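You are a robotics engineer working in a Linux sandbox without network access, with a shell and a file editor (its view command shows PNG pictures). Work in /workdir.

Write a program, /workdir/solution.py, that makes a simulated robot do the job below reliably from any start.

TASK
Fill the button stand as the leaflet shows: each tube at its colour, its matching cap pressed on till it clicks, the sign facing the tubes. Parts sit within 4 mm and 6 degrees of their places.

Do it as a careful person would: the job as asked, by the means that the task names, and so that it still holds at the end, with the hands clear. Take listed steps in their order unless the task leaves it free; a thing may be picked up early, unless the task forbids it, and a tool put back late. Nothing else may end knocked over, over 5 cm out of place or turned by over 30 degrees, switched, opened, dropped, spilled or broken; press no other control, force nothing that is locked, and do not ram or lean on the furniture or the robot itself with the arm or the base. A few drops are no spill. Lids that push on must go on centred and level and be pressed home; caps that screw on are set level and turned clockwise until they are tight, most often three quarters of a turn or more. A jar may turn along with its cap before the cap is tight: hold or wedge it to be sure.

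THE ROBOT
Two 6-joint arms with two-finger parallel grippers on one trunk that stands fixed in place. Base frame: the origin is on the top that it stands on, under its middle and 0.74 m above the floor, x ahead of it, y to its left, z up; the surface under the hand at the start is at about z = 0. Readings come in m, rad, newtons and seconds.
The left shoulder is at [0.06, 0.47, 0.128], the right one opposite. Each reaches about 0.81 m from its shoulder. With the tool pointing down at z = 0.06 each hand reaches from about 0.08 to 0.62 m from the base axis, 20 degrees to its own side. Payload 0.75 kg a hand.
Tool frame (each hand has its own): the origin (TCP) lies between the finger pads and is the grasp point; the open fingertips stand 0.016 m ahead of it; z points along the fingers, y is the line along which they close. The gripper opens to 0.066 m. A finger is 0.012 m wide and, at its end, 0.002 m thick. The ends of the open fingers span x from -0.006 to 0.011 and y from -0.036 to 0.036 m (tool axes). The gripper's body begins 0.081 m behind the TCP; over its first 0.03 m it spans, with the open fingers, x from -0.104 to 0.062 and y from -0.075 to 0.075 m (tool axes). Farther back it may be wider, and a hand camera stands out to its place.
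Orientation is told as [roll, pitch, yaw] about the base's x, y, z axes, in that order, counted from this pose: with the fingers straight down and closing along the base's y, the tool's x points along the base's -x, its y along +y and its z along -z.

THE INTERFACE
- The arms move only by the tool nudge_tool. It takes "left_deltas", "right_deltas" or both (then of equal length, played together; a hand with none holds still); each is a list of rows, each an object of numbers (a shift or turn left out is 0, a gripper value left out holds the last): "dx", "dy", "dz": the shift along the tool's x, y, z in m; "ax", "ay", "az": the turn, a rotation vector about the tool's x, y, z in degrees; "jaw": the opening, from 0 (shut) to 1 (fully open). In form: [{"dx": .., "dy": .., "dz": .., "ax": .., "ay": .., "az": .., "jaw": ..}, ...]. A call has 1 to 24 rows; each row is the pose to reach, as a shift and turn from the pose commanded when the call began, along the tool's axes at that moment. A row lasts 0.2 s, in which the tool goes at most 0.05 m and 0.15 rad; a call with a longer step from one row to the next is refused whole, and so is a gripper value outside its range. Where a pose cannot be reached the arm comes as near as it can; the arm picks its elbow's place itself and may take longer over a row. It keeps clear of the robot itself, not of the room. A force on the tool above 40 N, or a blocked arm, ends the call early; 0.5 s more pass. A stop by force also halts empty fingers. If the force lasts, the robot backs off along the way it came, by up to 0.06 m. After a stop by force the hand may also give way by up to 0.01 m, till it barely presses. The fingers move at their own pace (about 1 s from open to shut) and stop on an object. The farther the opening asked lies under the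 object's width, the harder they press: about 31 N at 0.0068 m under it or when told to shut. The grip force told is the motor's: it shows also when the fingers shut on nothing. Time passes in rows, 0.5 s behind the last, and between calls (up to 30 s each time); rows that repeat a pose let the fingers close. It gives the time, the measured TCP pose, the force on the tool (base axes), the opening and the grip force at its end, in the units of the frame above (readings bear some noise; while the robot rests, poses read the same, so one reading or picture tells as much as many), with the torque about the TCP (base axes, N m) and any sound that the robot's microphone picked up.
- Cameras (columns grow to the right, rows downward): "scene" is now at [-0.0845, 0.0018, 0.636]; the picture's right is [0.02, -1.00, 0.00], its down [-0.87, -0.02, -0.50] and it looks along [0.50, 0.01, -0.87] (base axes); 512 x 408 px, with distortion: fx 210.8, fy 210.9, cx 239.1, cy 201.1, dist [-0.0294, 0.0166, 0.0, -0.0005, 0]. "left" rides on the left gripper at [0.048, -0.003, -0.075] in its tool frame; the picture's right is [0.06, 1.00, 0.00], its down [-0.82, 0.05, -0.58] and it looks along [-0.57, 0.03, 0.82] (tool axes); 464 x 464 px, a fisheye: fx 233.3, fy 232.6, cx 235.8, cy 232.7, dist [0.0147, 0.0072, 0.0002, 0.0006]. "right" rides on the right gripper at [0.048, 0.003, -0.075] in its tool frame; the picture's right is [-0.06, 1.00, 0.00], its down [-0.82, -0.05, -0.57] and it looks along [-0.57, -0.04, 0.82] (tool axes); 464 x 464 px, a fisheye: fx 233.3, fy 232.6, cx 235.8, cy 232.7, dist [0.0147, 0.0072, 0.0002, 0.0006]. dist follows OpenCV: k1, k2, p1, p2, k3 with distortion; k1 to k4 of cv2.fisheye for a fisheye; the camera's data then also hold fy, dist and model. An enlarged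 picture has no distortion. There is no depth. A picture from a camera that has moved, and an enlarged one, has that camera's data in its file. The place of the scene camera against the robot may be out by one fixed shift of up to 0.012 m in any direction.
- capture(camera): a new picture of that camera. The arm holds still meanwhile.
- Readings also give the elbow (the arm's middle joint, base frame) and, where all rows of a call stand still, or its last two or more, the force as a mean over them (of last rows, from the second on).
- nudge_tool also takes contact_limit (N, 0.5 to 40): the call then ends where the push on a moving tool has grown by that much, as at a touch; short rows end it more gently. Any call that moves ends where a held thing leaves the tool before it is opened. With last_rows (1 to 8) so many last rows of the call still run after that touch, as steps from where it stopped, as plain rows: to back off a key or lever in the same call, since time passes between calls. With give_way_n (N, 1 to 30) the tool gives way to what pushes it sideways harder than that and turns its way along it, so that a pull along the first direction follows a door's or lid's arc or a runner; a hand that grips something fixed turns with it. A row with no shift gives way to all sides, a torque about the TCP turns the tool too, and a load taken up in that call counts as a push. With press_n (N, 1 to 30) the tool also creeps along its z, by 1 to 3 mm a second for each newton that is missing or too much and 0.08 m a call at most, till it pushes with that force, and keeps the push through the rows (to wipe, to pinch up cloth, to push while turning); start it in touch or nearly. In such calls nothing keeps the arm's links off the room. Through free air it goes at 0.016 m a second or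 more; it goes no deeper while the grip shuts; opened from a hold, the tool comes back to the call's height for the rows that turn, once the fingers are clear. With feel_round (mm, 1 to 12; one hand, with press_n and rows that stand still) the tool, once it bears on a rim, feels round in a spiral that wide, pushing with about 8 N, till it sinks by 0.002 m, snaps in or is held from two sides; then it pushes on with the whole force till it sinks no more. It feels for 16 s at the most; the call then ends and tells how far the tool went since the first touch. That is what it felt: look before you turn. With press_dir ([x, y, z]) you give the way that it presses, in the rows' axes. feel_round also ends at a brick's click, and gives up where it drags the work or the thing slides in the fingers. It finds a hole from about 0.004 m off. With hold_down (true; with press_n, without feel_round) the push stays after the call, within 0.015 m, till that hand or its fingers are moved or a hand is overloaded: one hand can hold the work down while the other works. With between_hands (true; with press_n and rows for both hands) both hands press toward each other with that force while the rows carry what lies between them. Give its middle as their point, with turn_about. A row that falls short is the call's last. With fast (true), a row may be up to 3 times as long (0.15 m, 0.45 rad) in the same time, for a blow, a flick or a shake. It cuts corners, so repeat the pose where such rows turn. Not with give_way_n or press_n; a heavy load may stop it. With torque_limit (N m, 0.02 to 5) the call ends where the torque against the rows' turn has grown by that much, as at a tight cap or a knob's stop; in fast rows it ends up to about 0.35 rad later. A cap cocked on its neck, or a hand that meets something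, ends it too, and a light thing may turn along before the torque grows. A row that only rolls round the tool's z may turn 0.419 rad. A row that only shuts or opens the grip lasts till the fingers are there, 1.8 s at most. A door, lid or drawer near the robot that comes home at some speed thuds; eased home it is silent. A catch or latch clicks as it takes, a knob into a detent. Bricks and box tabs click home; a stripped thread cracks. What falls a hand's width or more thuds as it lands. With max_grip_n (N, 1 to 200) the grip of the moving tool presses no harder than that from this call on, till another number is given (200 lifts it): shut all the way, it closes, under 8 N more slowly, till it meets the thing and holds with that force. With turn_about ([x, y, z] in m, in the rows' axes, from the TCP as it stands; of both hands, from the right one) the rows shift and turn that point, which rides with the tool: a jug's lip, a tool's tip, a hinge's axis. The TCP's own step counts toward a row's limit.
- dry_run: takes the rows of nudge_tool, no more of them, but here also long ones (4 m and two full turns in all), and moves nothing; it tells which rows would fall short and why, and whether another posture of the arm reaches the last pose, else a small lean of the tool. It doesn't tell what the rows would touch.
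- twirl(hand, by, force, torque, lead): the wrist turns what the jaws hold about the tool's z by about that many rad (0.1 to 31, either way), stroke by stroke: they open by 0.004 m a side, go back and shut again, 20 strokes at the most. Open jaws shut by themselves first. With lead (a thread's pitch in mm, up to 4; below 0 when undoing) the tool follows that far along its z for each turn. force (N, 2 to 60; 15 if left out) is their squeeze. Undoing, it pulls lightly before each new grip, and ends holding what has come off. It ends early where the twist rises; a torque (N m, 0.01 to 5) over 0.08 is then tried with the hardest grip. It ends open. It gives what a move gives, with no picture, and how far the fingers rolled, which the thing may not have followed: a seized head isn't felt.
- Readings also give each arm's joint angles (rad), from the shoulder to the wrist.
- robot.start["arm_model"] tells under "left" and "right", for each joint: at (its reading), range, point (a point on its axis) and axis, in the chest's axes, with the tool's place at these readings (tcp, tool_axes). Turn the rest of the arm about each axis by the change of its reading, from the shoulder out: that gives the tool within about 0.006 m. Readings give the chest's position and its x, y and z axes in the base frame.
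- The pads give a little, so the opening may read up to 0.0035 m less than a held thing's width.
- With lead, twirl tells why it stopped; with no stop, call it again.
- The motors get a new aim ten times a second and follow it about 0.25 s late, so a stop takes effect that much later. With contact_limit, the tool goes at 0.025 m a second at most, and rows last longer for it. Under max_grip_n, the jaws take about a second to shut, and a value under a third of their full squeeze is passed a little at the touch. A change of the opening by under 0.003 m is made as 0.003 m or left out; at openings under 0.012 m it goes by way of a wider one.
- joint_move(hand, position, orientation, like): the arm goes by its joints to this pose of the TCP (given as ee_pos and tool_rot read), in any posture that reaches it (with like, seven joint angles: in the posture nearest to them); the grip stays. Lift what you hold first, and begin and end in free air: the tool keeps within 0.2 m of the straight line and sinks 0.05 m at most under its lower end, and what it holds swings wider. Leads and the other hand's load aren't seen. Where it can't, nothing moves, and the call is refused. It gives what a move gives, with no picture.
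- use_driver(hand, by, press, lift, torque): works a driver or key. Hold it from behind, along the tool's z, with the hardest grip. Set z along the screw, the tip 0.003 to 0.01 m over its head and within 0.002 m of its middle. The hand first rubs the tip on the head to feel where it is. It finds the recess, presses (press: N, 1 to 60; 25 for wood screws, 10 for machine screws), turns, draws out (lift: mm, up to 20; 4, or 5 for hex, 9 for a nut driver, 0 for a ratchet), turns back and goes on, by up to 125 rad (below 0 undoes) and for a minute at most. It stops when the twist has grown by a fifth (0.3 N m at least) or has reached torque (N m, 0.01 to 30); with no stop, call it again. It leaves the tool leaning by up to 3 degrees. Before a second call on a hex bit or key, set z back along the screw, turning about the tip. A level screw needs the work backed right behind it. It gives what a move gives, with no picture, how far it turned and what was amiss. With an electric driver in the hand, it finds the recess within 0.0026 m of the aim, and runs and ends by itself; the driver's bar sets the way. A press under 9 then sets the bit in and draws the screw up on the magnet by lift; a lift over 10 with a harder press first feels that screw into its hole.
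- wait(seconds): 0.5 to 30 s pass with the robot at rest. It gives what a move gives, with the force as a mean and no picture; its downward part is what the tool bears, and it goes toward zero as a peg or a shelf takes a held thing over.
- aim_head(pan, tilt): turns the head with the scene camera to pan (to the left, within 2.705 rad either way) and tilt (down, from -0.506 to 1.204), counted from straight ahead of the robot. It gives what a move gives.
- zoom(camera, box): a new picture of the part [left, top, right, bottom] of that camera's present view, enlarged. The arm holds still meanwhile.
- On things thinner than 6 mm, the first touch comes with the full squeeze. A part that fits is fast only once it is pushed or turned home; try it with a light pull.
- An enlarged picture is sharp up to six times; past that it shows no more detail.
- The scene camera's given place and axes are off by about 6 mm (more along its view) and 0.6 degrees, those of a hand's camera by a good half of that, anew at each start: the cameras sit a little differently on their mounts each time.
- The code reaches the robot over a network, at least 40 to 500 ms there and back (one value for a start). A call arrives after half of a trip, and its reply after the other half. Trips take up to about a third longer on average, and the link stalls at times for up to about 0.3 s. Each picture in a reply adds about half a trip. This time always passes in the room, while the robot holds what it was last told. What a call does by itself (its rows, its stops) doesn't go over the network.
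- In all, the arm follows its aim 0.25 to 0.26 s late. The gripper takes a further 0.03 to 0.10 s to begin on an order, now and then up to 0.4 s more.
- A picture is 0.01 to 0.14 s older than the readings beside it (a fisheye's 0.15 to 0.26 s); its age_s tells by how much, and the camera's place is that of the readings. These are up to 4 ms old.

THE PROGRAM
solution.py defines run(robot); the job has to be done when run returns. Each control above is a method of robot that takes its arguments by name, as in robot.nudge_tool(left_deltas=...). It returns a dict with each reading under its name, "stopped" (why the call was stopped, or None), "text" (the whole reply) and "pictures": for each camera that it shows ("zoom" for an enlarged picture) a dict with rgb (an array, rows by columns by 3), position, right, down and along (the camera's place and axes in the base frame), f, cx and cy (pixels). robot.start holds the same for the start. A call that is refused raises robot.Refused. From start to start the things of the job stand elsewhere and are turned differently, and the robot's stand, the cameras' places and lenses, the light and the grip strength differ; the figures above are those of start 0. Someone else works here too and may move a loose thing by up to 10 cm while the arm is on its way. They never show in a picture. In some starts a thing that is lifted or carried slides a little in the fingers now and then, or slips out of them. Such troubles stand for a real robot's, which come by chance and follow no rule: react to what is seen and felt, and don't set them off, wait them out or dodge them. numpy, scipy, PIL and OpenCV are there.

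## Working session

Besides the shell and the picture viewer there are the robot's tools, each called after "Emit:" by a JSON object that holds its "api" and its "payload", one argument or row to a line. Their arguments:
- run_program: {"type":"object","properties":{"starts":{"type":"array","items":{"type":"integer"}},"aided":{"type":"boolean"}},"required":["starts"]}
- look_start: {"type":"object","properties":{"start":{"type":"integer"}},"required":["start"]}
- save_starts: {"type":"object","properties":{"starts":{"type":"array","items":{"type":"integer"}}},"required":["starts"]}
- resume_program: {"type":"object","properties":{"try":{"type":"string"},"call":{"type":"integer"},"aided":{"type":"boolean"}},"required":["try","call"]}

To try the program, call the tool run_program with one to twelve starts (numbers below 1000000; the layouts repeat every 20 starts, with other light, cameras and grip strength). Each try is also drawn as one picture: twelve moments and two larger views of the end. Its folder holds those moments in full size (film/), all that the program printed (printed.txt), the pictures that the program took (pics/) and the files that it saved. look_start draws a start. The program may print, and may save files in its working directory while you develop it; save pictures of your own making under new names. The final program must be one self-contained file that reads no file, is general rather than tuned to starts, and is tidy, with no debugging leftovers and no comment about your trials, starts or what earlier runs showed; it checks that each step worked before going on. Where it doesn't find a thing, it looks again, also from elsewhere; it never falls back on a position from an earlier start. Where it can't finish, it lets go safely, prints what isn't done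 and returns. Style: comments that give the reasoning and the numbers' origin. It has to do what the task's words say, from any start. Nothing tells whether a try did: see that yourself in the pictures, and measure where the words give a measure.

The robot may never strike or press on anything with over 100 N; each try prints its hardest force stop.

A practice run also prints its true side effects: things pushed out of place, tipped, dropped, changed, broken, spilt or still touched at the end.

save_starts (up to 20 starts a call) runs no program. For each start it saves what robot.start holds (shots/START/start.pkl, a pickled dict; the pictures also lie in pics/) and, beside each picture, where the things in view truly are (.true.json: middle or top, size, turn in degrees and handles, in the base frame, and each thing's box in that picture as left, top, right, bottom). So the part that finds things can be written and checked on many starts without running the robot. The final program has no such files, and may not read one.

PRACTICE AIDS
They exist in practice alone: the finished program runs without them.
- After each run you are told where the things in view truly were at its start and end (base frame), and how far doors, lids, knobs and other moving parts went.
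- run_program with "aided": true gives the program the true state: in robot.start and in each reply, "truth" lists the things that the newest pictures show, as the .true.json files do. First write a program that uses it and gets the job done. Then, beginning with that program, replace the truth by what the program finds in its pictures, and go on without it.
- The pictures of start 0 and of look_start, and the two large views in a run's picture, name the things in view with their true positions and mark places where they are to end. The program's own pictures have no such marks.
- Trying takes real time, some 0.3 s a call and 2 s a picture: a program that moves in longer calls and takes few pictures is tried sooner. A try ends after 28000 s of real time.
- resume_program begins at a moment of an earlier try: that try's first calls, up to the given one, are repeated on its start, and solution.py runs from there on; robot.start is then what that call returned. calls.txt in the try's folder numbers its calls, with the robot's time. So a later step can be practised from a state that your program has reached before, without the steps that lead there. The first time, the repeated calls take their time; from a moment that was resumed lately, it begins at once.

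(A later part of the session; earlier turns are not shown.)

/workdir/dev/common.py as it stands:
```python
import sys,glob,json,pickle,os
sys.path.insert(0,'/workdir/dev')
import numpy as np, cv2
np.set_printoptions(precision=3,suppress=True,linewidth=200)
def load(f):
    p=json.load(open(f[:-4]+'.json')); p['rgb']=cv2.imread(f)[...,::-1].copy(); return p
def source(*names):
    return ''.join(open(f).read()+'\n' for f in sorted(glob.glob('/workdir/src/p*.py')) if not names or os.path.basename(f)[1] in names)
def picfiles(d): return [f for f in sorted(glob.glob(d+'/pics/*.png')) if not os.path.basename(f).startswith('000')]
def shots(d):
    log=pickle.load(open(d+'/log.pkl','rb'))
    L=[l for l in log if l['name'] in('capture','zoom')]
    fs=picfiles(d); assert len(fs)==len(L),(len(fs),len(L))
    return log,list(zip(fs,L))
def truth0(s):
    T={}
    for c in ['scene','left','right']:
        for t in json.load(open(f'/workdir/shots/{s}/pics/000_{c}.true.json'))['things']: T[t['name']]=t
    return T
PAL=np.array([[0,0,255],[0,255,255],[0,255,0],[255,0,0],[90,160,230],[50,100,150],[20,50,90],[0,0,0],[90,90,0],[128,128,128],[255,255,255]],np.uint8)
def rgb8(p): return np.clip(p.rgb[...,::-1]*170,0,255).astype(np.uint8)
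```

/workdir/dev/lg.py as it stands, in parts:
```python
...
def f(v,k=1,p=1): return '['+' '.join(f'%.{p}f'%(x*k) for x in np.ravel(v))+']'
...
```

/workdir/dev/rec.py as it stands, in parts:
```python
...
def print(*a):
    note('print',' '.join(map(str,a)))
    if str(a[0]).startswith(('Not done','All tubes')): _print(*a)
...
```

```bash
cd /workdir && cat src/p7_job.py
```

```text
# ---------------------------------------------------------------- the job

class Job:
    def __init__(self, robot):
        self.link = Link(robot)
        self.arms = [Arm(self.link, "left"), Arm(self.link, "right")]
        self.table = Table(self.link)
        self.watcher = None  # the picture of the free hand that watches the sign go in

    def run(self):
        table = self.table
        self.attempt("head", self.link.call, "aim_head", pan=0, tilt=1.0)
        for part in table.parts:
            if not isinstance(part, Cap) or table.tubes[part.colour].done:
                self.finish(part)
        for arm in self.arms:
            self.attempt(arm.name + " arm", self.park, arm)
        left = [part.name for part in table.parts if not part.done]
        print("Not done: " + ", ".join(left) if left else "All tubes, caps and the sign are in place.")

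    @staticmethod
    def attempt(subject, step, *arguments, **named):
        try:
            step(*arguments, **named)
        except Setback as why:
            print(f"{subject}: {why}")

    def finish(self, part):
        """Works on the part till it is done. One that won't go in is set down again, so that the hands are free."""
        for _ in range(7):
            self.attempt(part.name, self.work_on, part)
            if part.done:
                return
        for arm in self.arms * 3:
            if arm.load is not None:
                self.attempt(part.name, self.set_down, arm, arm.load)

    def work_on(self, part):
        """Goes on with the part from wherever it is now: on the table, in a hand, or in its place but not home."""
        self.survey()
        arm = next((arm for arm in self.arms if arm.load is part), None)
        if arm is None:
            if part.T is None:
                self.seek(part)
            arm, tool = self.choose_grip(part)
            held, in_place = self.approach(arm, part, tool), self.table.is_near_place(part)
            if in_place and isinstance(part, RoundPart) and part.clicked and self.check(arm, part, part.T):
                return
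            self.grasp(arm, part, held)
            if in_place and isinstance(part, Cap):
                return self.press_home(arm, part)
            arm.rise(part.RISE)
        self.deliver(arm, part)

    def survey(self):
        for arm in self.arms:
            self.park(arm)
        self.table.survey([arm.load for arm in self.arms])

    def seek(self, part):
        """Looks for a part that the scene camera doesn't show, with the hands' cameras from several places."""
        for x, y in ((0.3, 0.22), (0.3, -0.22), (0.45, 0.1), (0.45, -0.1), (0.15, 0.15), (0.15, -0.15), (0.35, 0.42), (0.35, -0.42)):
            arm = self.arms[y < 0]
            self.park(self.other(arm))
            try:
                self.table.spot(part, [self.vantage(arm, np.array([x, y, 0]), 0, 0.3)])
            except Setback:
                continue
            if part.T is not None:
                return self.park(arm)
        raise Setback("no camera shows it")

    def other(self, arm):
        return self.arms[1 - self.arms.index(arm)]

    # ------------------------------------------------ getting about

    def travel(self, arm, goal, jaw=None):
        skin = hand_skin(max(arm.value("opening"), jaw or 0))
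        if arm.load is not None:
            skin = np.concatenate([skin, apply(arm.held, arm.load.skin())])
        solids = [TABLE, *self.table.solids(arm.load), *hand_solids(self.other(arm).tool)]
        if clearance(arm.tool[None], skin, solids)[0] < 0.003:
            arm.rise(0.045)
        arm.move(*find_way(arm, goal, skin, solids), jaw=jaw)

    def park(self, arm, heading=0, tilt=0):
        """Puts the hand high in front of its shoulder, out of the scene camera's way."""
        if arm.load is not None:
            tilt = chart(arm, arm.tool)[4]
        goal = unchart(arm, np.array([[-0.13 * np.sign(arm.shoulder[1]), 0.22, 0.34, heading, tilt]]))[0]
        if length((arm.tool - goal)[:3, 3]) > 0.04:
            self.travel(arm, goal, OPEN if arm.load is None else None)

    def vantage(self, arm, point, swing, tilt, jaw=None):
        """Brings the hand to where its camera looks down on the point from about 0.25 m."""
        way = bearing(point - arm.shoulder)
        tools = np.array([pose(point * [1, 1, 0] - back * radial(way) + height * Z, attitude(way + swing, tilt))
                          for back in np.arange(0.03, 0.25, 0.03) for height in (0.2, 0.24)])
        able = (arm.slack(tools) > 0.015) & (clearance(tools, hand_skin(OPEN), self.table.solids()) > 0.035)
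        if not able.any():
            raise Setback(f"the {arm.name} hand has nowhere to look from")
        self.travel(arm, tools[able.argmax()], jaw)
        return arm.look()

    def calibrate(self, arm):
        """Finds the camera's place on the hand, then the arm's errors from sights of the stand in several poses."""
        if arm.calibrated:
            return
        stand, fingers_found = self.table.stand, False
        for swing, tilt in ((0, 0.1), (0.7, 0.3), (-0.6, 0.2)):
            pic = self.vantage(arm, stand.T[:3, 3], swing, tilt, OPEN)
            fingers_found = fingers_found or arm.find_fingers(pic)
            if fingers_found or swing < 0:
                arm.find_itself(pic, stand)
        arm.calibrated = True

    # ------------------------------------------------ taking things

    def placings(self, arm, part, grips, give=0):
        """For each grip, the cost and the tool pose of putting the part in its place with this arm."""
        table = self.table
        solids = table.solids(part, table.tubes[part.colour]) if isinstance(part, Cap) else table.solids(part)
        return best_stances(arm, part, table.place(part), grips, part.ENTRY, part.WIDTH + 0.01, solids, give)

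    def takeovers(self, taker, sign, holds):
        """For each way that one hand may hold the sign, the cost and the grip by which the other best takes over."""
        grips, costs = sign.grips()
        costs = costs + self.placings(taker, sign, grips)[0]
        best = np.argsort(costs)[:40]
        tools, skin = inv(grips[best]), hand_skin(sign.WIDTH + sign.GAPE)
        gaps = np.array([np.min([clearance(raised(tools, h), skin, hand_solids(inv(held))) for h in (-sign.RISE, 0, sign.RISE)], 0)
                         for held in holds])
        total = costs[best] + 2 * strain(gaps - 0.012, 0.035)
        return total.min(1), grips[best][total.argmin(1)]

    def choose_grip(self, part):
        """The arm and tool pose to take the part with: one that can also put it in, or else pass it on."""
        grips, costs = part.grips()
        options = []
        for arm in self.arms:
            picks, tools = best_stances(arm, part, part.T, grips, part.RISE, part.WIDTH + part.GAPE, self.table.solids(part))
            able = np.isfinite(picks)
            if able.any():
                passing = 1.2 + self.takeovers(self.other(arm), part, grips[able])[0] if isinstance(part, Sign) else 5
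                total = (costs + picks)[able] + np.minimum(self.placings(arm, part, grips[able])[0], passing)
                options.append((total.min(), arm, tools[able][total.argmin()]))
        cost, arm, tool = min(options, key=lambda option: option[0], default=(np.inf, None, None))
        if not np.isfinite(cost):
            raise Setback("neither hand can get at it")
        return arm, tool

    def approach(self, arm, part, tool):
        """Brings the open hand over the tool pose, and gives the part's pose in that frame: the grip to be taken."""
        self.calibrate(arm)
        self.travel(arm, raised(tool, part.RISE), part.WIDTH + part.GAPE)
        return inv(tool) @ part.T

    def grasp(self, arm, part, held):
        """Takes that grip on the part, as the hand's own camera now shows it."""
        expected, cov = part.T, doubts([6, 6, 2.5], [0.5, 0.5, part.TURN_DOUBT])
        for _ in range(4):
            seen = part.align([arm.look()], expected, cov)
            if seen is None and isinstance(part, Sign):  # edge on over its wooden holder it may not stand out
                seen = part.align([self.link.zoom("scene", self.table.whole, apply(expected, part.SURROUND))], expected, cov)
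            if seen is None or length((seen - expected)[:3, 3]) > 0.025:
                raise Setback("it isn't where it was")
            part.T, tool = seen, seen @ inv(held)
            if length((arm.tool - tool)[:2, 3]) < 0.0015:
                break
            arm.settle(raised(tool, part.RISE), PAD, 0.001)
        arm.lower(arm.tool[2, 3] - tool[2, 3], 6, 0.005)
        # The fingers close only on what is between them: it may have been moved at the last moment.
        if isinstance(part, RoundPart):
            seen = part.align([arm.look()], part.T, doubts([2.5, 2.5, 2], [0.5, 0.5, 0]))
        if seen is None or np.any(np.abs(apply(inv(arm.tool) @ seen @ inv(held), PAD) - PAD) > 0.006):
            arm.rise(part.RISE)
            raise Setback("it isn't between the fingers")
        arm.held = inv(arm.tool) @ seen
        arm.jaws(0)
        if not part.least_opening < arm.value("opening") < part.WIDTH + 0.003:
            self.let_go(arm, part)
            raise Setback("the fingers didn't close on it")
        arm.load, part.T = part, None
        arm.square_load()

    def see_load(self, arm, pictures, sideways=1):
        """Measures how the load sits in the fingers. It can slide and pivot only in the plane of the pads;
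        sideways (mm) is the doubt across them."""
        part, grip = arm.load, inv(arm.held) @ pose(PAD)
        axes = np.kron(np.eye(2), grip[:3, :3])
        for leeway in (1, 3):
            cov = axes @ doubts([2.5 * leeway, sideways, 3 * leeway], [0.8, 1.5 * leeway, 0.8]) @ axes.T
            seen = part.align(pictures, arm.tool @ arm.held, cov, grip[:3, 3])
            if seen is not None:
                arm.held = inv(arm.tool) @ seen
                return
        print(f"{part.name}: not seen in the fingers")

    def let_go(self, arm, part):
        """Opens a little, so as to clear the neighbours, and rises."""
        if arm.load is part and self.other(arm).load is not part:
            part.T = arm.tool @ arm.held
        arm.load = None
        arm.jaws(min(OPEN, max(part.WIDTH, arm.value("opening")) + (0.02 if isinstance(part, Sign) else 0.011)))
        arm.rise(part.RISE)

    # ------------------------------------------------ putting things in

    def deliver(self, arm, part):
        costs, tools = self.placings(arm, part, arm.held[None], 0.005)
        if isinstance(part, Sign):
            takeover, grip = self.takeovers(self.other(arm), part, arm.held[None])
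            if costs[0] > 1.2 + takeover[0]:
                arm = self.hand_over(arm, part, grip[0])
            return self.put_sign(arm, part, self.table.place(part))
        if not np.isfinite(costs[0]):
            return self.set_down(arm, part, self.other(arm))
        self.travel(arm, raised(tools[0], part.ENTRY))
        (self.put_tube if isinstance(part, Tube) else self.put_cap)(arm, part, tools[0] @ arm.held)

    def sight(self, arm):
        """Measures where the load is against the stand.

        For a tube or a cap the hand's own picture tells that. The sign hides its slot from there, so it is watched
        by the scene camera and the free hand, which look across each other.
        """
        if isinstance(arm.load, Sign):
            arm.find_itself(arm.look(), self.table.stand, needed=False)
            self.see_load(arm, self.outside_views(arm, arm.tool @ arm.held), 3)
            return arm.square_load()
        pic = arm.look()
        arm.find_itself(pic, self.table.stand)
        self.see_load(arm, [pic])
        return pic

    def outside_views(self, arm, T):
        points = apply(T, Sign.SURROUND)
        return [self.link.zoom("scene", self.table.whole, points), self.link.zoom(self.other(arm).name, self.watcher, points)]

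    def hover(self, arm, T, point=np.zeros(3), tolerance=0.0009):
        """Brings the load to the pose T, till the camera shows its point right over where that belongs."""
        for _ in range(4):
            arm.settle(T @ inv(arm.held), apply(arm.held, point), 0.0007)
            self.sight(arm)
            if length((apply(arm.tool @ arm.held, point) - apply(T, point))[:2]) < tolerance:
                break

    def height_over(self, arm, T, point=np.zeros(3)):
        return (apply(arm.tool @ arm.held, point) - apply(T, point))[2]

    def put_tube(self, arm, tube, place):
        for _ in range(3):
            self.sight(arm)
            self.hover(arm, raised(place, tube.SEAT + 0.01))
            arm.lower(self.height_over(arm, place) + 0.012, 8)
            if self.height_over(arm, place) < 0.008:
                self.let_go(arm, tube)
                if not self.check(arm, tube, place):
                    raise Setback("it isn't seen in its hole")
                return
            print(f"{tube.name}: it met the hole's rim")
            arm.rise(0.03)
        raise Setback("it doesn't go into its hole")

    def check(self, arm, part, near):
        """A part counts as done once the hand, which has let go of it, sees it in its place."""
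        pic, place = arm.look(), self.table.place(part)
        arm.find_itself(pic, self.table.stand)
        seen = part.align([pic], near, doubts([2.5, 2.5, 2.5], [1.5, 1.5, 0]))
        if seen is not None:
            off = (seen - place)[:3, 3]
            print(f"{part.name} is off by", np.round(off * 1000, 1), np.round(np.degrees(lean(seen)), 1))
            part.T, part.done = seen, length(off[:2]) < 0.004 and abs(off[2]) < 0.004 and lean(seen) < np.radians(6)
        return part.done

    def put_cap(self, arm, cap, place):
        tube = self.table.tubes[cap.colour]
        for _ in range(3):
            seen = tube.align([self.sight(arm)], self.table.place(tube), doubts([2, 2, 0.7], [1, 1, 0]))
            if seen is None:
                raise Setback("its tube doesn't show")
            aim = pose([*apply(seen, tube.HEIGHT * Z)[:2], place[2, 3]], place[:3, :3])
            self.hover(arm, raised(aim, cap.SEAT + 0.009))
            clicks = self.link.clicks
            arm.lower(self.height_over(arm, aim) + 0.012, 4)
            cap.clicked = self.link.clicks > clicks
            if cap.clicked or self.height_over(arm, aim) < 0.007:
                return self.press_home(arm, cap)
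            print(f"{cap.name}: it met the tube's rim")
            arm.rise(cap.ENTRY - self.height_over(arm, aim))
        raise Setback("it doesn't go onto its tube")

    def press_home(self, arm, cap):
        """Presses the cap down, harder each time, till it clicks. A stop on force also takes the push off again."""
        clicks = self.link.clicks
        for force in (8, 12, 16):
            if not cap.clicked:
                arm.lower(0.06, force)
                cap.clicked = self.link.clicks > clicks
        self.let_go(arm, cap)
        if not cap.clicked:
            raise Setback("it didn't click")
        if not self.check(arm, cap, cap.T):
            raise Setback("it isn't seen on its tube")

    def set_down(self, arm, part, taker=None):
        """Stands the part on a free spot of the table; with a taker, on one from which that arm can put it in."""
        solids, (grips, grip_costs) = self.table.solids(part), part.grips()
        spots = pose([[x, y, 0] for x in np.arange(0.12, 0.45, 0.03) for y in np.arange(-0.3, 0.31, 0.03)])
        farthest = np.max([length(spots[:, :2, 3] - a.shoulder[:2]) for a in (arm, taker or arm)], 0)
        room = np.minimum(clearance(spots, part.skin(), solids), 0.06) + 0.2 * np.minimum(0, 0.52 - farthest)
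        onward = grip_costs + self.placings(taker, part, grips)[0] if taker else 0
        options = []
        for k in np.argsort(-room)[:12]:
            spot = spots[k] @ upright(pose(axes=(arm.tool @ arm.held)[:3, :3]), 0)
            costs, tools = best_stances(arm, part, spot, arm.held[None], part.RISE, part.WIDTH + 0.01, solids)
            if taker:
                costs += np.min(best_stances(taker, part, spot, grips, part.RISE, part.WIDTH + part.GAPE, solids)[0] + onward)
            options.append((costs[0] + 3 * strain(room[k] - 0.01, 0.05), tools[0]))
        cost, tool = min(options, key=lambda option: option[0])
        if not np.isfinite(cost):
            raise Setback("there is no spot to set it down")
        spot = tool @ arm.held
        self.travel(arm, raised(tool, part.RISE))
        self.see_load(arm, [arm.look()])
        arm.settle(raised(spot, 0.02) @ inv(arm.held), PAD, 0.003)
        arm.lower(0.04, 4)
        self.let_go(arm, part)

    # ------------------------------------------------ the sign

    def hand_over(self, giver, sign, grip):
        """The sign can't stand on the table, so it goes from hand to hand in the air. Gives the arm that has it."""
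        taker, solids = self.other(giver), self.table.solids(sign)
        if not taker.calibrated:
            self.calibrate(taker)
            self.park(taker)
        spots = (pose([[x, y, z] for x in (0.22, 0.3, 0.38) for y in (-0.12, 0, 0.12) for z in (0.05, 0.14)])[:, None]
                 @ turns_at(0, around(16))).reshape(-1, 4, 4)
        costs = strain(clearance(spots, sign.skin(), solids) - 0.02, 0.03)
        for arm, held in ((giver, giver.held), (taker, grip)):
            costs += stance_costs(arm, spots @ inv(held), sign.RISE, sign.WIDTH + sign.GAPE, solids, -0.01)
        if not np.isfinite(costs.min()):
            raise Setback("the hands have nowhere to meet")
        spot = spots[costs.argmin()]
        self.travel(giver, spot @ inv(giver.held))
        self.see_load(giver, [self.link.zoom("scene", self.table.whole, apply(spot, sign.SURROUND))], 3)
        giver.square_load()
        giver.move(spot @ inv(giver.held), step=0.005)
        sign.T = giver.tool @ giver.held
        self.grasp(taker, sign, self.approach(taker, sign, sign.T @ inv(grip)))
        self.let_go(giver, sign)
        self.park(giver)
        return taker

    def post_watcher(self, arm):
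        """Turns the parked hand toward the stand, and finds just where its camera is."""
        stand = self.table.stand
        self.calibrate(arm)
        self.park(arm, wrap(bearing(stand.T[:3, 3] - arm.shoulder - 0.22 * X) + 0.13 * np.sign(arm.shoulder[1])), 0.7)
        self.watcher = arm.look()
        arm.find_itself(self.link.zoom(arm.name, self.watcher, apply(stand.T, stand.SURROUND)), stand)
        self.watcher.T = arm.tool @ arm.mount

    def put_sign(self, arm, sign, place):
        """The slot leaves under a millimetre all round. So one corner goes in first, well inside the slot's end,
        and slides to that end; the slot's walls then guide the rest of the edge as the board sinks."""
        self.post_watcher(self.other(arm))
        self.travel(arm, raised(place, sign.ENTRY) @ inv(arm.held))
        side = 1 if wrist_of(inv(arm.held))[0] > 0 else -1
        corner, mouth = side * sign.HALF * X, raised(place, sign.SEAT)

        def tipped(inward, height):
            # At 5 degrees the second corner is 12 mm higher, and the board still fits in with 1 mm to spare.
            return mouth @ pose(corner - side * inward * X + height * Z, turn(Y, side * np.radians(5))) @ pose(-corner)

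        def sink(depth):
            arm.lower(self.height_over(arm, mouth, corner) + depth, 4, 0.002, 0.003)

        for _ in range(8):
            self.sight(arm)
            first, second = (self.height_over(arm, mouth, point) for point in (corner, -corner))
            print(f"corners {first:.4f} {second:.4f}", np.round(untwist(inv(mouth) @ arm.tool @ arm.held) * np.repeat([1e3, 57.3], 3), 1))
            if first > -0.004:
                self.hover(arm, tipped(0.006, 0.006), corner, 0.001)
                sink(0.009)
                if self.height_over(arm, mouth, corner) > -0.004:
                    arm.move(*[pose(y * place[:3, 1] - 0.0015 * k * Z) @ arm.tool
                               for k, y in enumerate((0.006, -0.006, 0.007, -0.007, 0), 1)], step=0.002)
                    sink(0.009)
            elif second > -0.004:
                self.guide(arm, tipped(0, -0.009), side)
                self.sight(arm)
                self.guide(arm, tipped(sign.HALF - side * apply(inv(mouth) @ arm.tool @ arm.held, corner)[0], -0.009), side)
                sink(0.022)
            else:
                return self.seat_sign(arm, sign, place)
        raise Setback("it doesn't go into its slot")

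    def guide(self, arm, T, side=0):
        """Moves the sign to T within its own plane: across that, the slot knows better than the cameras.

        It hangs in the pads as on a stiff hinge. A further turn about them presses its lower edge toward that side.
        """
        now, hinge = arm.tool @ arm.held, inv(arm.held) @ pose(PAD)
        push = pose(hinge[:3, 3], turn(Y, -side * np.radians(1.5))) @ pose(-hinge[:3, 3])
        goal = now @ twist(untwist(inv(now) @ T) * [1, 0, 1, 0, 1, 0]) @ push @ inv(arm.held)
        for _ in range(2):
            arm.move(goal, step=0.002, contact_limit=5)

    def seat_sign(self, arm, sign, place):
        """Levels the sign and lets it drop the last bit. Pressed down or sideways, it would spring over when let
        go, and lean on the slot's wall."""
        self.guide(arm, raised(place, 0.005))
        self.sight(arm)
        for _ in range(3):
            arm.move(raised(place, 0.002) @ inv(arm.held), step=0.002, contact_limit=5)
            print("down", np.round(untwist(inv(place) @ arm.tool @ arm.held) * np.repeat([1e3, 57.3], 3), 1))
            if self.height_over(arm, place) < 0.004:
                break
        self.let_go(arm, sign)
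        self.park(arm)
        seen = sign.align(self.outside_views(arm, place), place, doubts([2, 2, 2], [2, 2, 1]))
        print("end", seen is not None and np.round(untwist(inv(place) @ seen) * np.repeat([1e3, 57.3], 3), 1))
        if seen is None or np.abs(apply(inv(place) @ seen, [sign.HALF * X, -sign.HALF * X])[:, 2]).max() > 0.005:
            raise Setback("it isn't seen down in its slot")
        sign.done = True


def run(robot):
    Job(robot).run()
```

```bash
cd /workdir && ls dev runs | head -120; cat dev/ed.py dev/rec.py dev/sm.py dev/lg.py dev/dr.py
```

```text
dev:
cal.pkl
common.py
dr.py
e1.py
e2.py
e3.py
e4.py
ed.py
explib.py
geo.py
kin.py
lg.py
m1.py
m10.py
m11.py
m12.py
m13.py
m2.py
m3.py
m4.py
m5.py
m6.py
m7.py
m8.py
m9.py
mont.py
rec.py
signonly.py
sm.py
t1.py
t2.py
t3.py
t4.py
t5.py
t6.py
t7.py
t8.py
v1.py
v2.py
v3.py
v4.py
v5.py
v6.py
v7.py

runs:
002_start1
003_start11
004_start11
005_start0
005_start1
005_start2
005_start3
005_start4
005_start5
005_start6
005_start7
005_start8
005_start9
006_start2
007_start2
008_start1
009_start0
009_start1
009_start2
010_start0
010_start13
010_start2
010_start6
011_start0
011_start13
011_start2
011_start6
012_start20
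012_start21
012_start22
012_start23
012_start24
012_start25
012_start26
012_start27
012_start28
012_start29
import glob
def sub(a,b,n=1):
    fs=[f for f in sorted(glob.glob('/workdir/src/p*.py')) if a in open(f).read()]
    assert fs,('missing',a)
    tot=sum(open(f).read().count(a) for f in fs)
    assert n==0 or tot==n,(tot,a)
    for f in fs:
        s=open(f).read(); open(f,'w').write(s.replace(a,b))
def between(a,b,new):
    fs=[f for f in sorted(glob.glob('/workdir/src/p*.py')) if a in open(f).read()]
    assert len(fs)==1,(fs,a)
    s=open(fs[0]).read(); assert s.count(a)==1,a
    i=s.index(a); j=s.index(b,i+len(a)) if b else len(s)
    open(fs[0],'w').write(s[:i]+new+s[j:])


# ======== development recorder (not part of the final program)
import pickle as _pk, traceback as _tb, sys as _sys
_LOG=[]; _NOTES=[]
def _where():
    return '>'.join(f.name for f in _tb.extract_stack() if f.name in vars(Job) and f.name not in('run','work_on') and f.name not in('attempt','finish') or f.name in('settle','lower','jaws'))
_call0=Link.call
def _call(self,name,**kw):
    r=_call0(self,name,**kw)
    e=dict(n=len(_LOG)+1,name=name,where=_where(),kw={k:(v if 'deltas' not in k else (len(v),v[-1])) for k,v in kw.items()},stopped=r['stopped'],text=r['text'],truth=r.get('truth'),
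           state={k:v for k,v in self.state.items() if k.startswith(('left_','right_','clock'))},notes=[])
    j=_JOB[0]
    if hasattr(j,'table'):
        e['arms']={a.name:dict(tool=a.tool,mount=a.mount.copy(),held=a.held,load=a.load and a.load.name) for a in j.arms}; e['stand']=j.table.stand.T
    _LOG.append(e)
    return r
Link.call=_call
def note(*a):
    if _LOG: _LOG[-1]['notes'].append(a)
_fit0=Fit.__init__
def _fit(self,views,cov,start,*a):
    _fit0(self,views,cov,start,*a)
    for pic,ed,place in views:
        _LOG[pic.n-1]['notes'].append(('fit',dict(thing=getattr(getattr(ed,'__self__',None),'name','fingers'),x=self.x,start=start,hits=self.hits,share=self.share,C=place(self.x),C0=place(0*self.x),T=pic.T@place(self.x),white=pic.white,cov=cov,cam=pic.T)))
_pic0=Picture.__init__
def _pic(self,*a):
    _pic0(self,*a); self.n=len(_LOG)
Picture.__init__=_pic
Fit.__init__=_fit
_print=print
def print(*a):
    note('print',' '.join(map(str,a)))
    if str(a[0]).startswith(('Not done','All tubes')): _print(*a)
_JOB=[None]
_init0=Job.__init__
def _init(self,robot):
    _JOB[0]=self; _init0(self,robot)
Job.__init__=_init
_run0=run
def run(robot):
    try: _run0(robot)
    finally: _pk.dump(_LOG,open('log.pkl','wb'))
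# summary of runs: sm.py 012 [v]
import sys; args=sys.argv[1:]; sys.argv=['x']
from lg import *
import re
verbose='v' in args
for d in sorted((d for a in args if a!='v' for d in glob.glob(f'/workdir/runs/{a}*')),key=lambda d:(d.split('_start')[0],int(d.split('start')[-1]))):
    try: log=pickle.load(open(d+'/log.pkl','rb'))
    except Exception as e: print(d,'no log'); continue
    tr={}; o=[]
    for l in log:
        tr.update({t['name']:t for t in l['truth'] or []})
        for x in l['text'].split('\n'):
            if x.startswith('heard') and x!='heard: snap': o.append(f"{l['n']}!{x[7:]}@{l['where'][-22:]}")
        for n in l['notes']:
            if n[0]=='print' and (verbose or not re.match(r'corners|down|end|.* is off by|All tubes',n[1])): o.append(f"{l['n']}:{n[1]}")
    e=''
    if tr:
        S=pose(tr['button stand']['centre'][:2]+[.04],turn(Z,np.radians(tr['button stand']['yaw'])))
        for k in ('tube','cap'):
            E=[];Tl=[]
            for c in COLOURS:
                t=tr[f'{c} button {k}']; p=apply(inv(S),t['centre'])-[0,0,.019 if k=='tube' else .0597]
                E.append(length(p-Stand.HOLES).min()*1e3); Tl.append(t['tilt'])
            e+=f' {k}{f(E)} t{max(Tl)}'
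        t=tr['buttons sign']; e+=f" sign{f(apply(inv(S),t['centre'])-[0,.0382,.054],1e3)} t{t['tilt']}"
    print(d.split('/')[-1],len(log),'snaps',sum('snap' in l['text'] for l in log),e,''.join('\n     '+x for x in o))
from common import *
exec(source('1','2','3','4','5','6'))
def rundir(a): return sorted(glob.glob(f'/workdir/runs/{a}*'))[-1] if '_' in a else sorted(glob.glob(f'/workdir/runs/*_start{a}'))[-1]
def getlog(d):
    log=pickle.load(open(d+'/log.pkl','rb')); fs=iter(picfiles(d))
    for l in log:
        if l['name'] in('capture','zoom'): l['file']=next(fs,None)
    return log
def tname(n): return 'buttons sign' if n=='sign' else 'button stand' if n=='stand' else n.replace(' ',' button ')
def f(v,k=1,p=1): return '['+' '.join(f'%.{p}f'%(x*k) for x in np.ravel(v))+']'
def line(l,track=None):
    kw=l['kw']; h=next((k[:-7] for k in kw if k.endswith('_deltas')),kw.get('camera'))
    o=f"{l['n']} {l['where'][-30:]} {l['name'][:4]} {str(h)[0]}"
    if l['name']=='nudge_tool':
        a=l['arms'][h]; s=l['state']
        o+=f" n{kw[h+'_deltas'][0]} p{f(a['tool'][:3,3],1e3)} F{f(s[h+'_contact_force'])} o{s[h+'_opening']*1e3:.1f}"+''.join(f' {k[:7]}={v}' for k,v in kw.items() if 'deltas' not in k and k!='press_dir')
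        if l['stopped']: o+=' STOP '+l['stopped'][:18]+'..'+l['stopped'].split(':',1)[-1][:25]
        o+=''.join(' '+x for x in l['text'].split('\n') if x.startswith('heard'))
    for n in l['notes']:
        if n[0]=='fit': d=n[1]; o+=f" | {d['thing']} {f(d['x'][:3],1e3)}{f(d['x'][3:],57.3)} {d['hits']}/{d['share']:.2f}"
        else: o+=' || '+str(n[1])
    for t in l['truth'] or []:
        if track and t['name'] in map(tname,track): o+=f" <{t['name'][:3]+t['name'][-3:]} {f(t['centre'],1e3,0)} t{t['tilt']}>"
    return o
if __name__=='__main__':
    log=getlog(rundir(sys.argv[1]))
    for r in sys.argv[2].split(','):
        a,b=map(int,r.split('-'))
        for l in log[a-1:b]: print(line(l,sys.argv[3:]))
from lg import *
def thing_of(n):
    if n=='sign': return Sign()
    if n=='stand': s=Stand(); s.colours=[0,1,2,3]; return s
    if n=='fingers': return None
    c,k=n.split(); return {'tube':Tube,'cap':Cap}[k](COLOURS.index(c))
def picture(l,log):
    w=None
    if l['name']=='zoom':
        p=[k for k in log[:l['n']] if k['name']=='capture' and k['kw']['camera']==l['kw']['camera']][-1]; w=Picture(load(p['file'])).white
    return Picture(load(l['file']),w)
def overlay(pic,items,sc=2):
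    im=cv2.resize(rgb8(pic),None,fx=sc,fy=sc,interpolation=cv2.INTER_CUBIC)
    for th,C in items:
        e=(th.edges if th else finger_edges)(inv(C)[:3,3])
        for p in pic.pixels(apply(C,e.arrays()[0])): cv2.circle(im,tuple(np.rint(np.clip((p+.5)*sc-.5,-9,5000)).astype(int)),1,(255,0,255),-1)
        for p in match_edges(pic,C,e,2)[1]: cv2.circle(im,tuple(np.rint((p+.5)*sc-.5).astype(int)),1,(0,255,0),-1)
    return im
def draw(l,log,sc=2,plain=False):
    im=overlay(picture(l,log),[] if plain else [(thing_of(n[1]['thing']),n[1]['C']) for n in l['notes'] if n[0]=='fit'],sc)
    cv2.putText(im,str(l['n']),(im.shape[1]//2-20,20),0,.7,(0,255,255),2); return im
def tile(ims,cols):
    h=max(i.shape[0] for i in ims); w=max(i.shape[1] for i in ims)
    W=np.zeros((h*((len(ims)+cols-1)//cols),w*cols,3),np.uint8)
    for k,i in enumerate(ims): W[h*(k//cols):h*(k//cols)+i.shape[0],w*(k%cols):w*(k%cols)+i.shape[1]]=i
    return W
if __name__=='__main__':
    # dr.py run n,n,n [scale] [crop] [plain]
    log=getlog(rundir(sys.argv[1])); sc=float(sys.argv[3]) if len(sys.argv)>3 else 1; cr=int(sys.argv[4]) if len(sys.argv)>4 else 0
    ims=[draw(log[int(n)-1],log,sc,len(sys.argv)>5) for n in sys.argv[2].split(',')]
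    if cr: ims=[i[:int(370*sc),int(cr*sc):-int(cr*sc)] for i in ims]
    cv2.imwrite('/workdir/view/a.png',tile(ims,min(len(ims),max(1,1900//ims[0].shape[1]))))
```

View /workdir/start0/pics/000_scene.png

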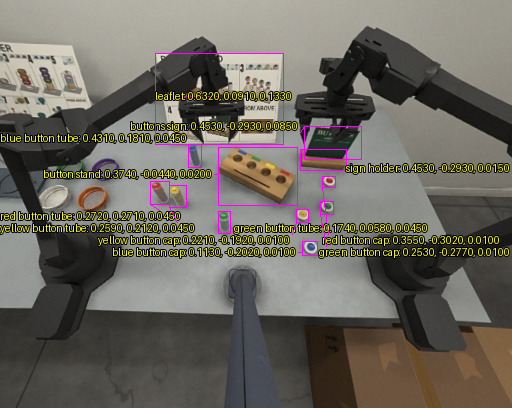

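```bash
cd /workdir && cp -r src old/src_d && cd dev && cat t8.py && cat common.py && python3 - <<'E'
import sys; sys.argv=['x']
from lg import *
# stand displacement + share of scene stand fits
for d in sorted(glob.glob('/workdir/runs/012*')):
    log=pickle.load(open(d+'/log.pkl','rb'))
    P=np.array([t['centre']+[t['yaw']] for l in log for t in l['truth'] or [] if t['name']=='button stand'])
    sh=[ (l['n'],n[1]['hits'],round(n[1]['share'],2)) for l in log if l['name']=='zoom' and l['kw']['camera']=='scene' for n in l['notes'] if n[0]=='fit' and n[1]['thing']=='stand']
    print(d[-7:],f(np.ptp(P,axis=0)[:2],1e3),np.ptp(P[:,3]).round(1),' '.join(f'{h}/{s}' for n,h,s in sh[:14]))
E
```

```text
# re-run logged stand fits with the present code
import sys; args=sys.argv[1:]; sys.argv=['x']
from dr import *
from multiprocessing import Pool
def filled(log,l,S):
    tr={}
    for k in log[:l['n']]: tr.update({t['name']:t for t in k['truth'] or []})
    St=pose(tr['button stand']['centre'][:2]+[.04],turn(Z,np.radians(tr['button stand']['yaw']))); F={}
    for c,n in enumerate(COLOURS):
        for k,z,h in(('tube',.019,.0595),('cap',.0597,.0694)):
            if length(apply(inv(St),tr[f'{n} button {k}']['centre'])-z*Z-Stand.HOLES[c])<.004: F[c]=h
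    return F,St,tr
def one(d):
    log=getlog(d); out=[]
    for l in log:
        fs=[n[1] for n in l['notes'] if n[0]=='fit' and n[1]['thing']=='stand']
        if not fs or l['kw']['camera']=='scene' or (l['n']%3 and l['name']!='zoom' and len(fs)==1): continue
        d0=fs[0]; s=Stand(); s.colours=[0,1,2,3]; s.filled=filled(log,l,None)[0]; pic=picture(l,log)
        m=l['arms'][l['kw']['camera']]['mount']; seen=m@d0['C0']; place=lambda x: inv(twist(x)@m)@seen
        fit=best_fit([(pic,s.edges,place)],d0['cov'],lambda x:s.merit(pic,place(x)),0.7)
        out.append((d[-2:],l['n'],l['name'],d0['hits'],d0['share'],fit.hits,fit.share,fit.x,d0['x']))
    return out
R=sum(Pool(8).map(one,sorted(glob.glob(f'/workdir/runs/{args[0]}*'))),[])
A=np.array([r[3:7] for r in R]); print(len(R),'old/new hits,share percentiles'); print(np.percentile(A,[0,2,10,50],axis=0).round(2))
D=np.array([r[7]-r[8] for r in R if r[2]=='capture']); print('diff',f(D.mean(0)*np.repeat([1e3,57],3),1,2),f(D.std(0)*np.repeat([1e3,57],3),1,2))
for r in R:
    if r[2]=='zoom' or r[6]<.5 or length((r[7]-r[8])[:3])>.002: print(*r[:4],'%.2f'%r[4],r[5],'%.2f'%r[6],f(r[7]*np.repeat([1e3,57],3)),f(r[8]*np.repeat([1e3,57],3)))
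import sys,glob,json,pickle,os
sys.path.insert(0,'/workdir/dev')
import numpy as np, cv2
np.set_printoptions(precision=3,suppress=True,linewidth=200)
def load(f):
    p=json.load(open(f[:-4]+'.json')); p['rgb']=cv2.imread(f)[...,::-1].copy(); return p
def source(*names):
    return ''.join(open(f).read()+'\n' for f in sorted(glob.glob('/workdir/src/p*.py')) if not names or os.path.basename(f)[1] in names)
def picfiles(d): return [f for f in sorted(glob.glob(d+'/pics/*.png')) if not os.path.basename(f).startswith('000')]
def shots(d):
    log=pickle.load(open(d+'/log.pkl','rb'))
    L=[l for l in log if l['name'] in('capture','zoom')]
    fs=picfiles(d); assert len(fs)==len(L),(len(fs),len(L))
    return log,list(zip(fs,L))
def truth0(s):
    T={}
    for c in ['scene','left','right']:
        for t in json.load(open(f'/workdir/shots/{s}/pics/000_{c}.true.json'))['things']: T[t['name']]=t
    return T
PAL=np.array([[0,0,255],[0,255,255],[0,255,0],[255,0,0],[90,160,230],[50,100,150],[20,50,90],[0,0,0],[90,90,0],[128,128,128],[255,255,255]],np.uint8)
def rgb8(p): return np.clip(p.rgb[...,::-1]*170,0,255).astype(np.uint8)
start20 [0.0 0.0] 0.0 307/0.78 307/0.78 271/0.69 241/0.61 205/0.52 245/0.62 239/0.61 241/0.61 242/0.61 242/0.61 238/0.6 199/0.51 56/0.13 57/0.14
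start21 [0.0 0.0] 0.0 307/0.78 299/0.76 293/0.74 300/0.76 277/0.7 262/0.66 266/0.68 269/0.68 256/0.65 242/0.61 233/0.59
start22 [0.0 0.0] 0.0 354/0.9 347/0.88 342/0.87 334/0.85 315/0.8 308/0.78 309/0.78 304/0.77 301/0.76 304/0.77 298/0.76
start23 [0.0 0.0] 0.0 416/0.94 397/0.89 380/0.86 357/0.8 349/0.79 343/0.77 335/0.75 324/0.73 320/0.72 323/0.73 319/0.72 320/0.72 322/0.73 323/0.73
start24 [0.0 0.0] 0.0 319/0.81 285/0.72 284/0.72 283/0.72 261/0.66 261/0.66 238/0.6 240/0.61 219/0.56 25/0.06 25/0.06 22/0.06 23/0.06 22/0.06
start25 [0.0 0.0] 0.0 372/0.94 354/0.9 319/0.81 297/0.75 295/0.75 291/0.74 293/0.74 292/0.74 291/0.74 290/0.74 293/0.74 298/0.76 277/0.7 265/0.67
start26 [1.0 2.0] 1.0 345/0.88 338/0.86 319/0.81 321/0.81 304/0.77 300/0.76 301/0.76 301/0.76 272/0.69 271/0.69 267/0.68 263/0.67 263/0.67 254/0.64
start27 [0.0 0.0] 0.0 362/0.92 342/0.87 324/0.82 297/0.75 279/0.71 267/0.68 264/0.67 259/0.66 256/0.65 256/0.65 256/0.65 255/0.65 256/0.65
start28 [0.0 0.0] 0.0 384/0.97 370/0.94 356/0.9 341/0.87 320/0.81 302/0.77 289/0.73 288/0.73 286/0.73 273/0.69 268/0.68 265/0.67
start29 [0.0 0.0] 0.0 309/0.78 291/0.74 263/0.67 263/0.67 229/0.58 218/0.55 205/0.52 107/0.27 107/0.27 113/0.29 109/0.28 107/0.27 118/0.3 109/0.28
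```

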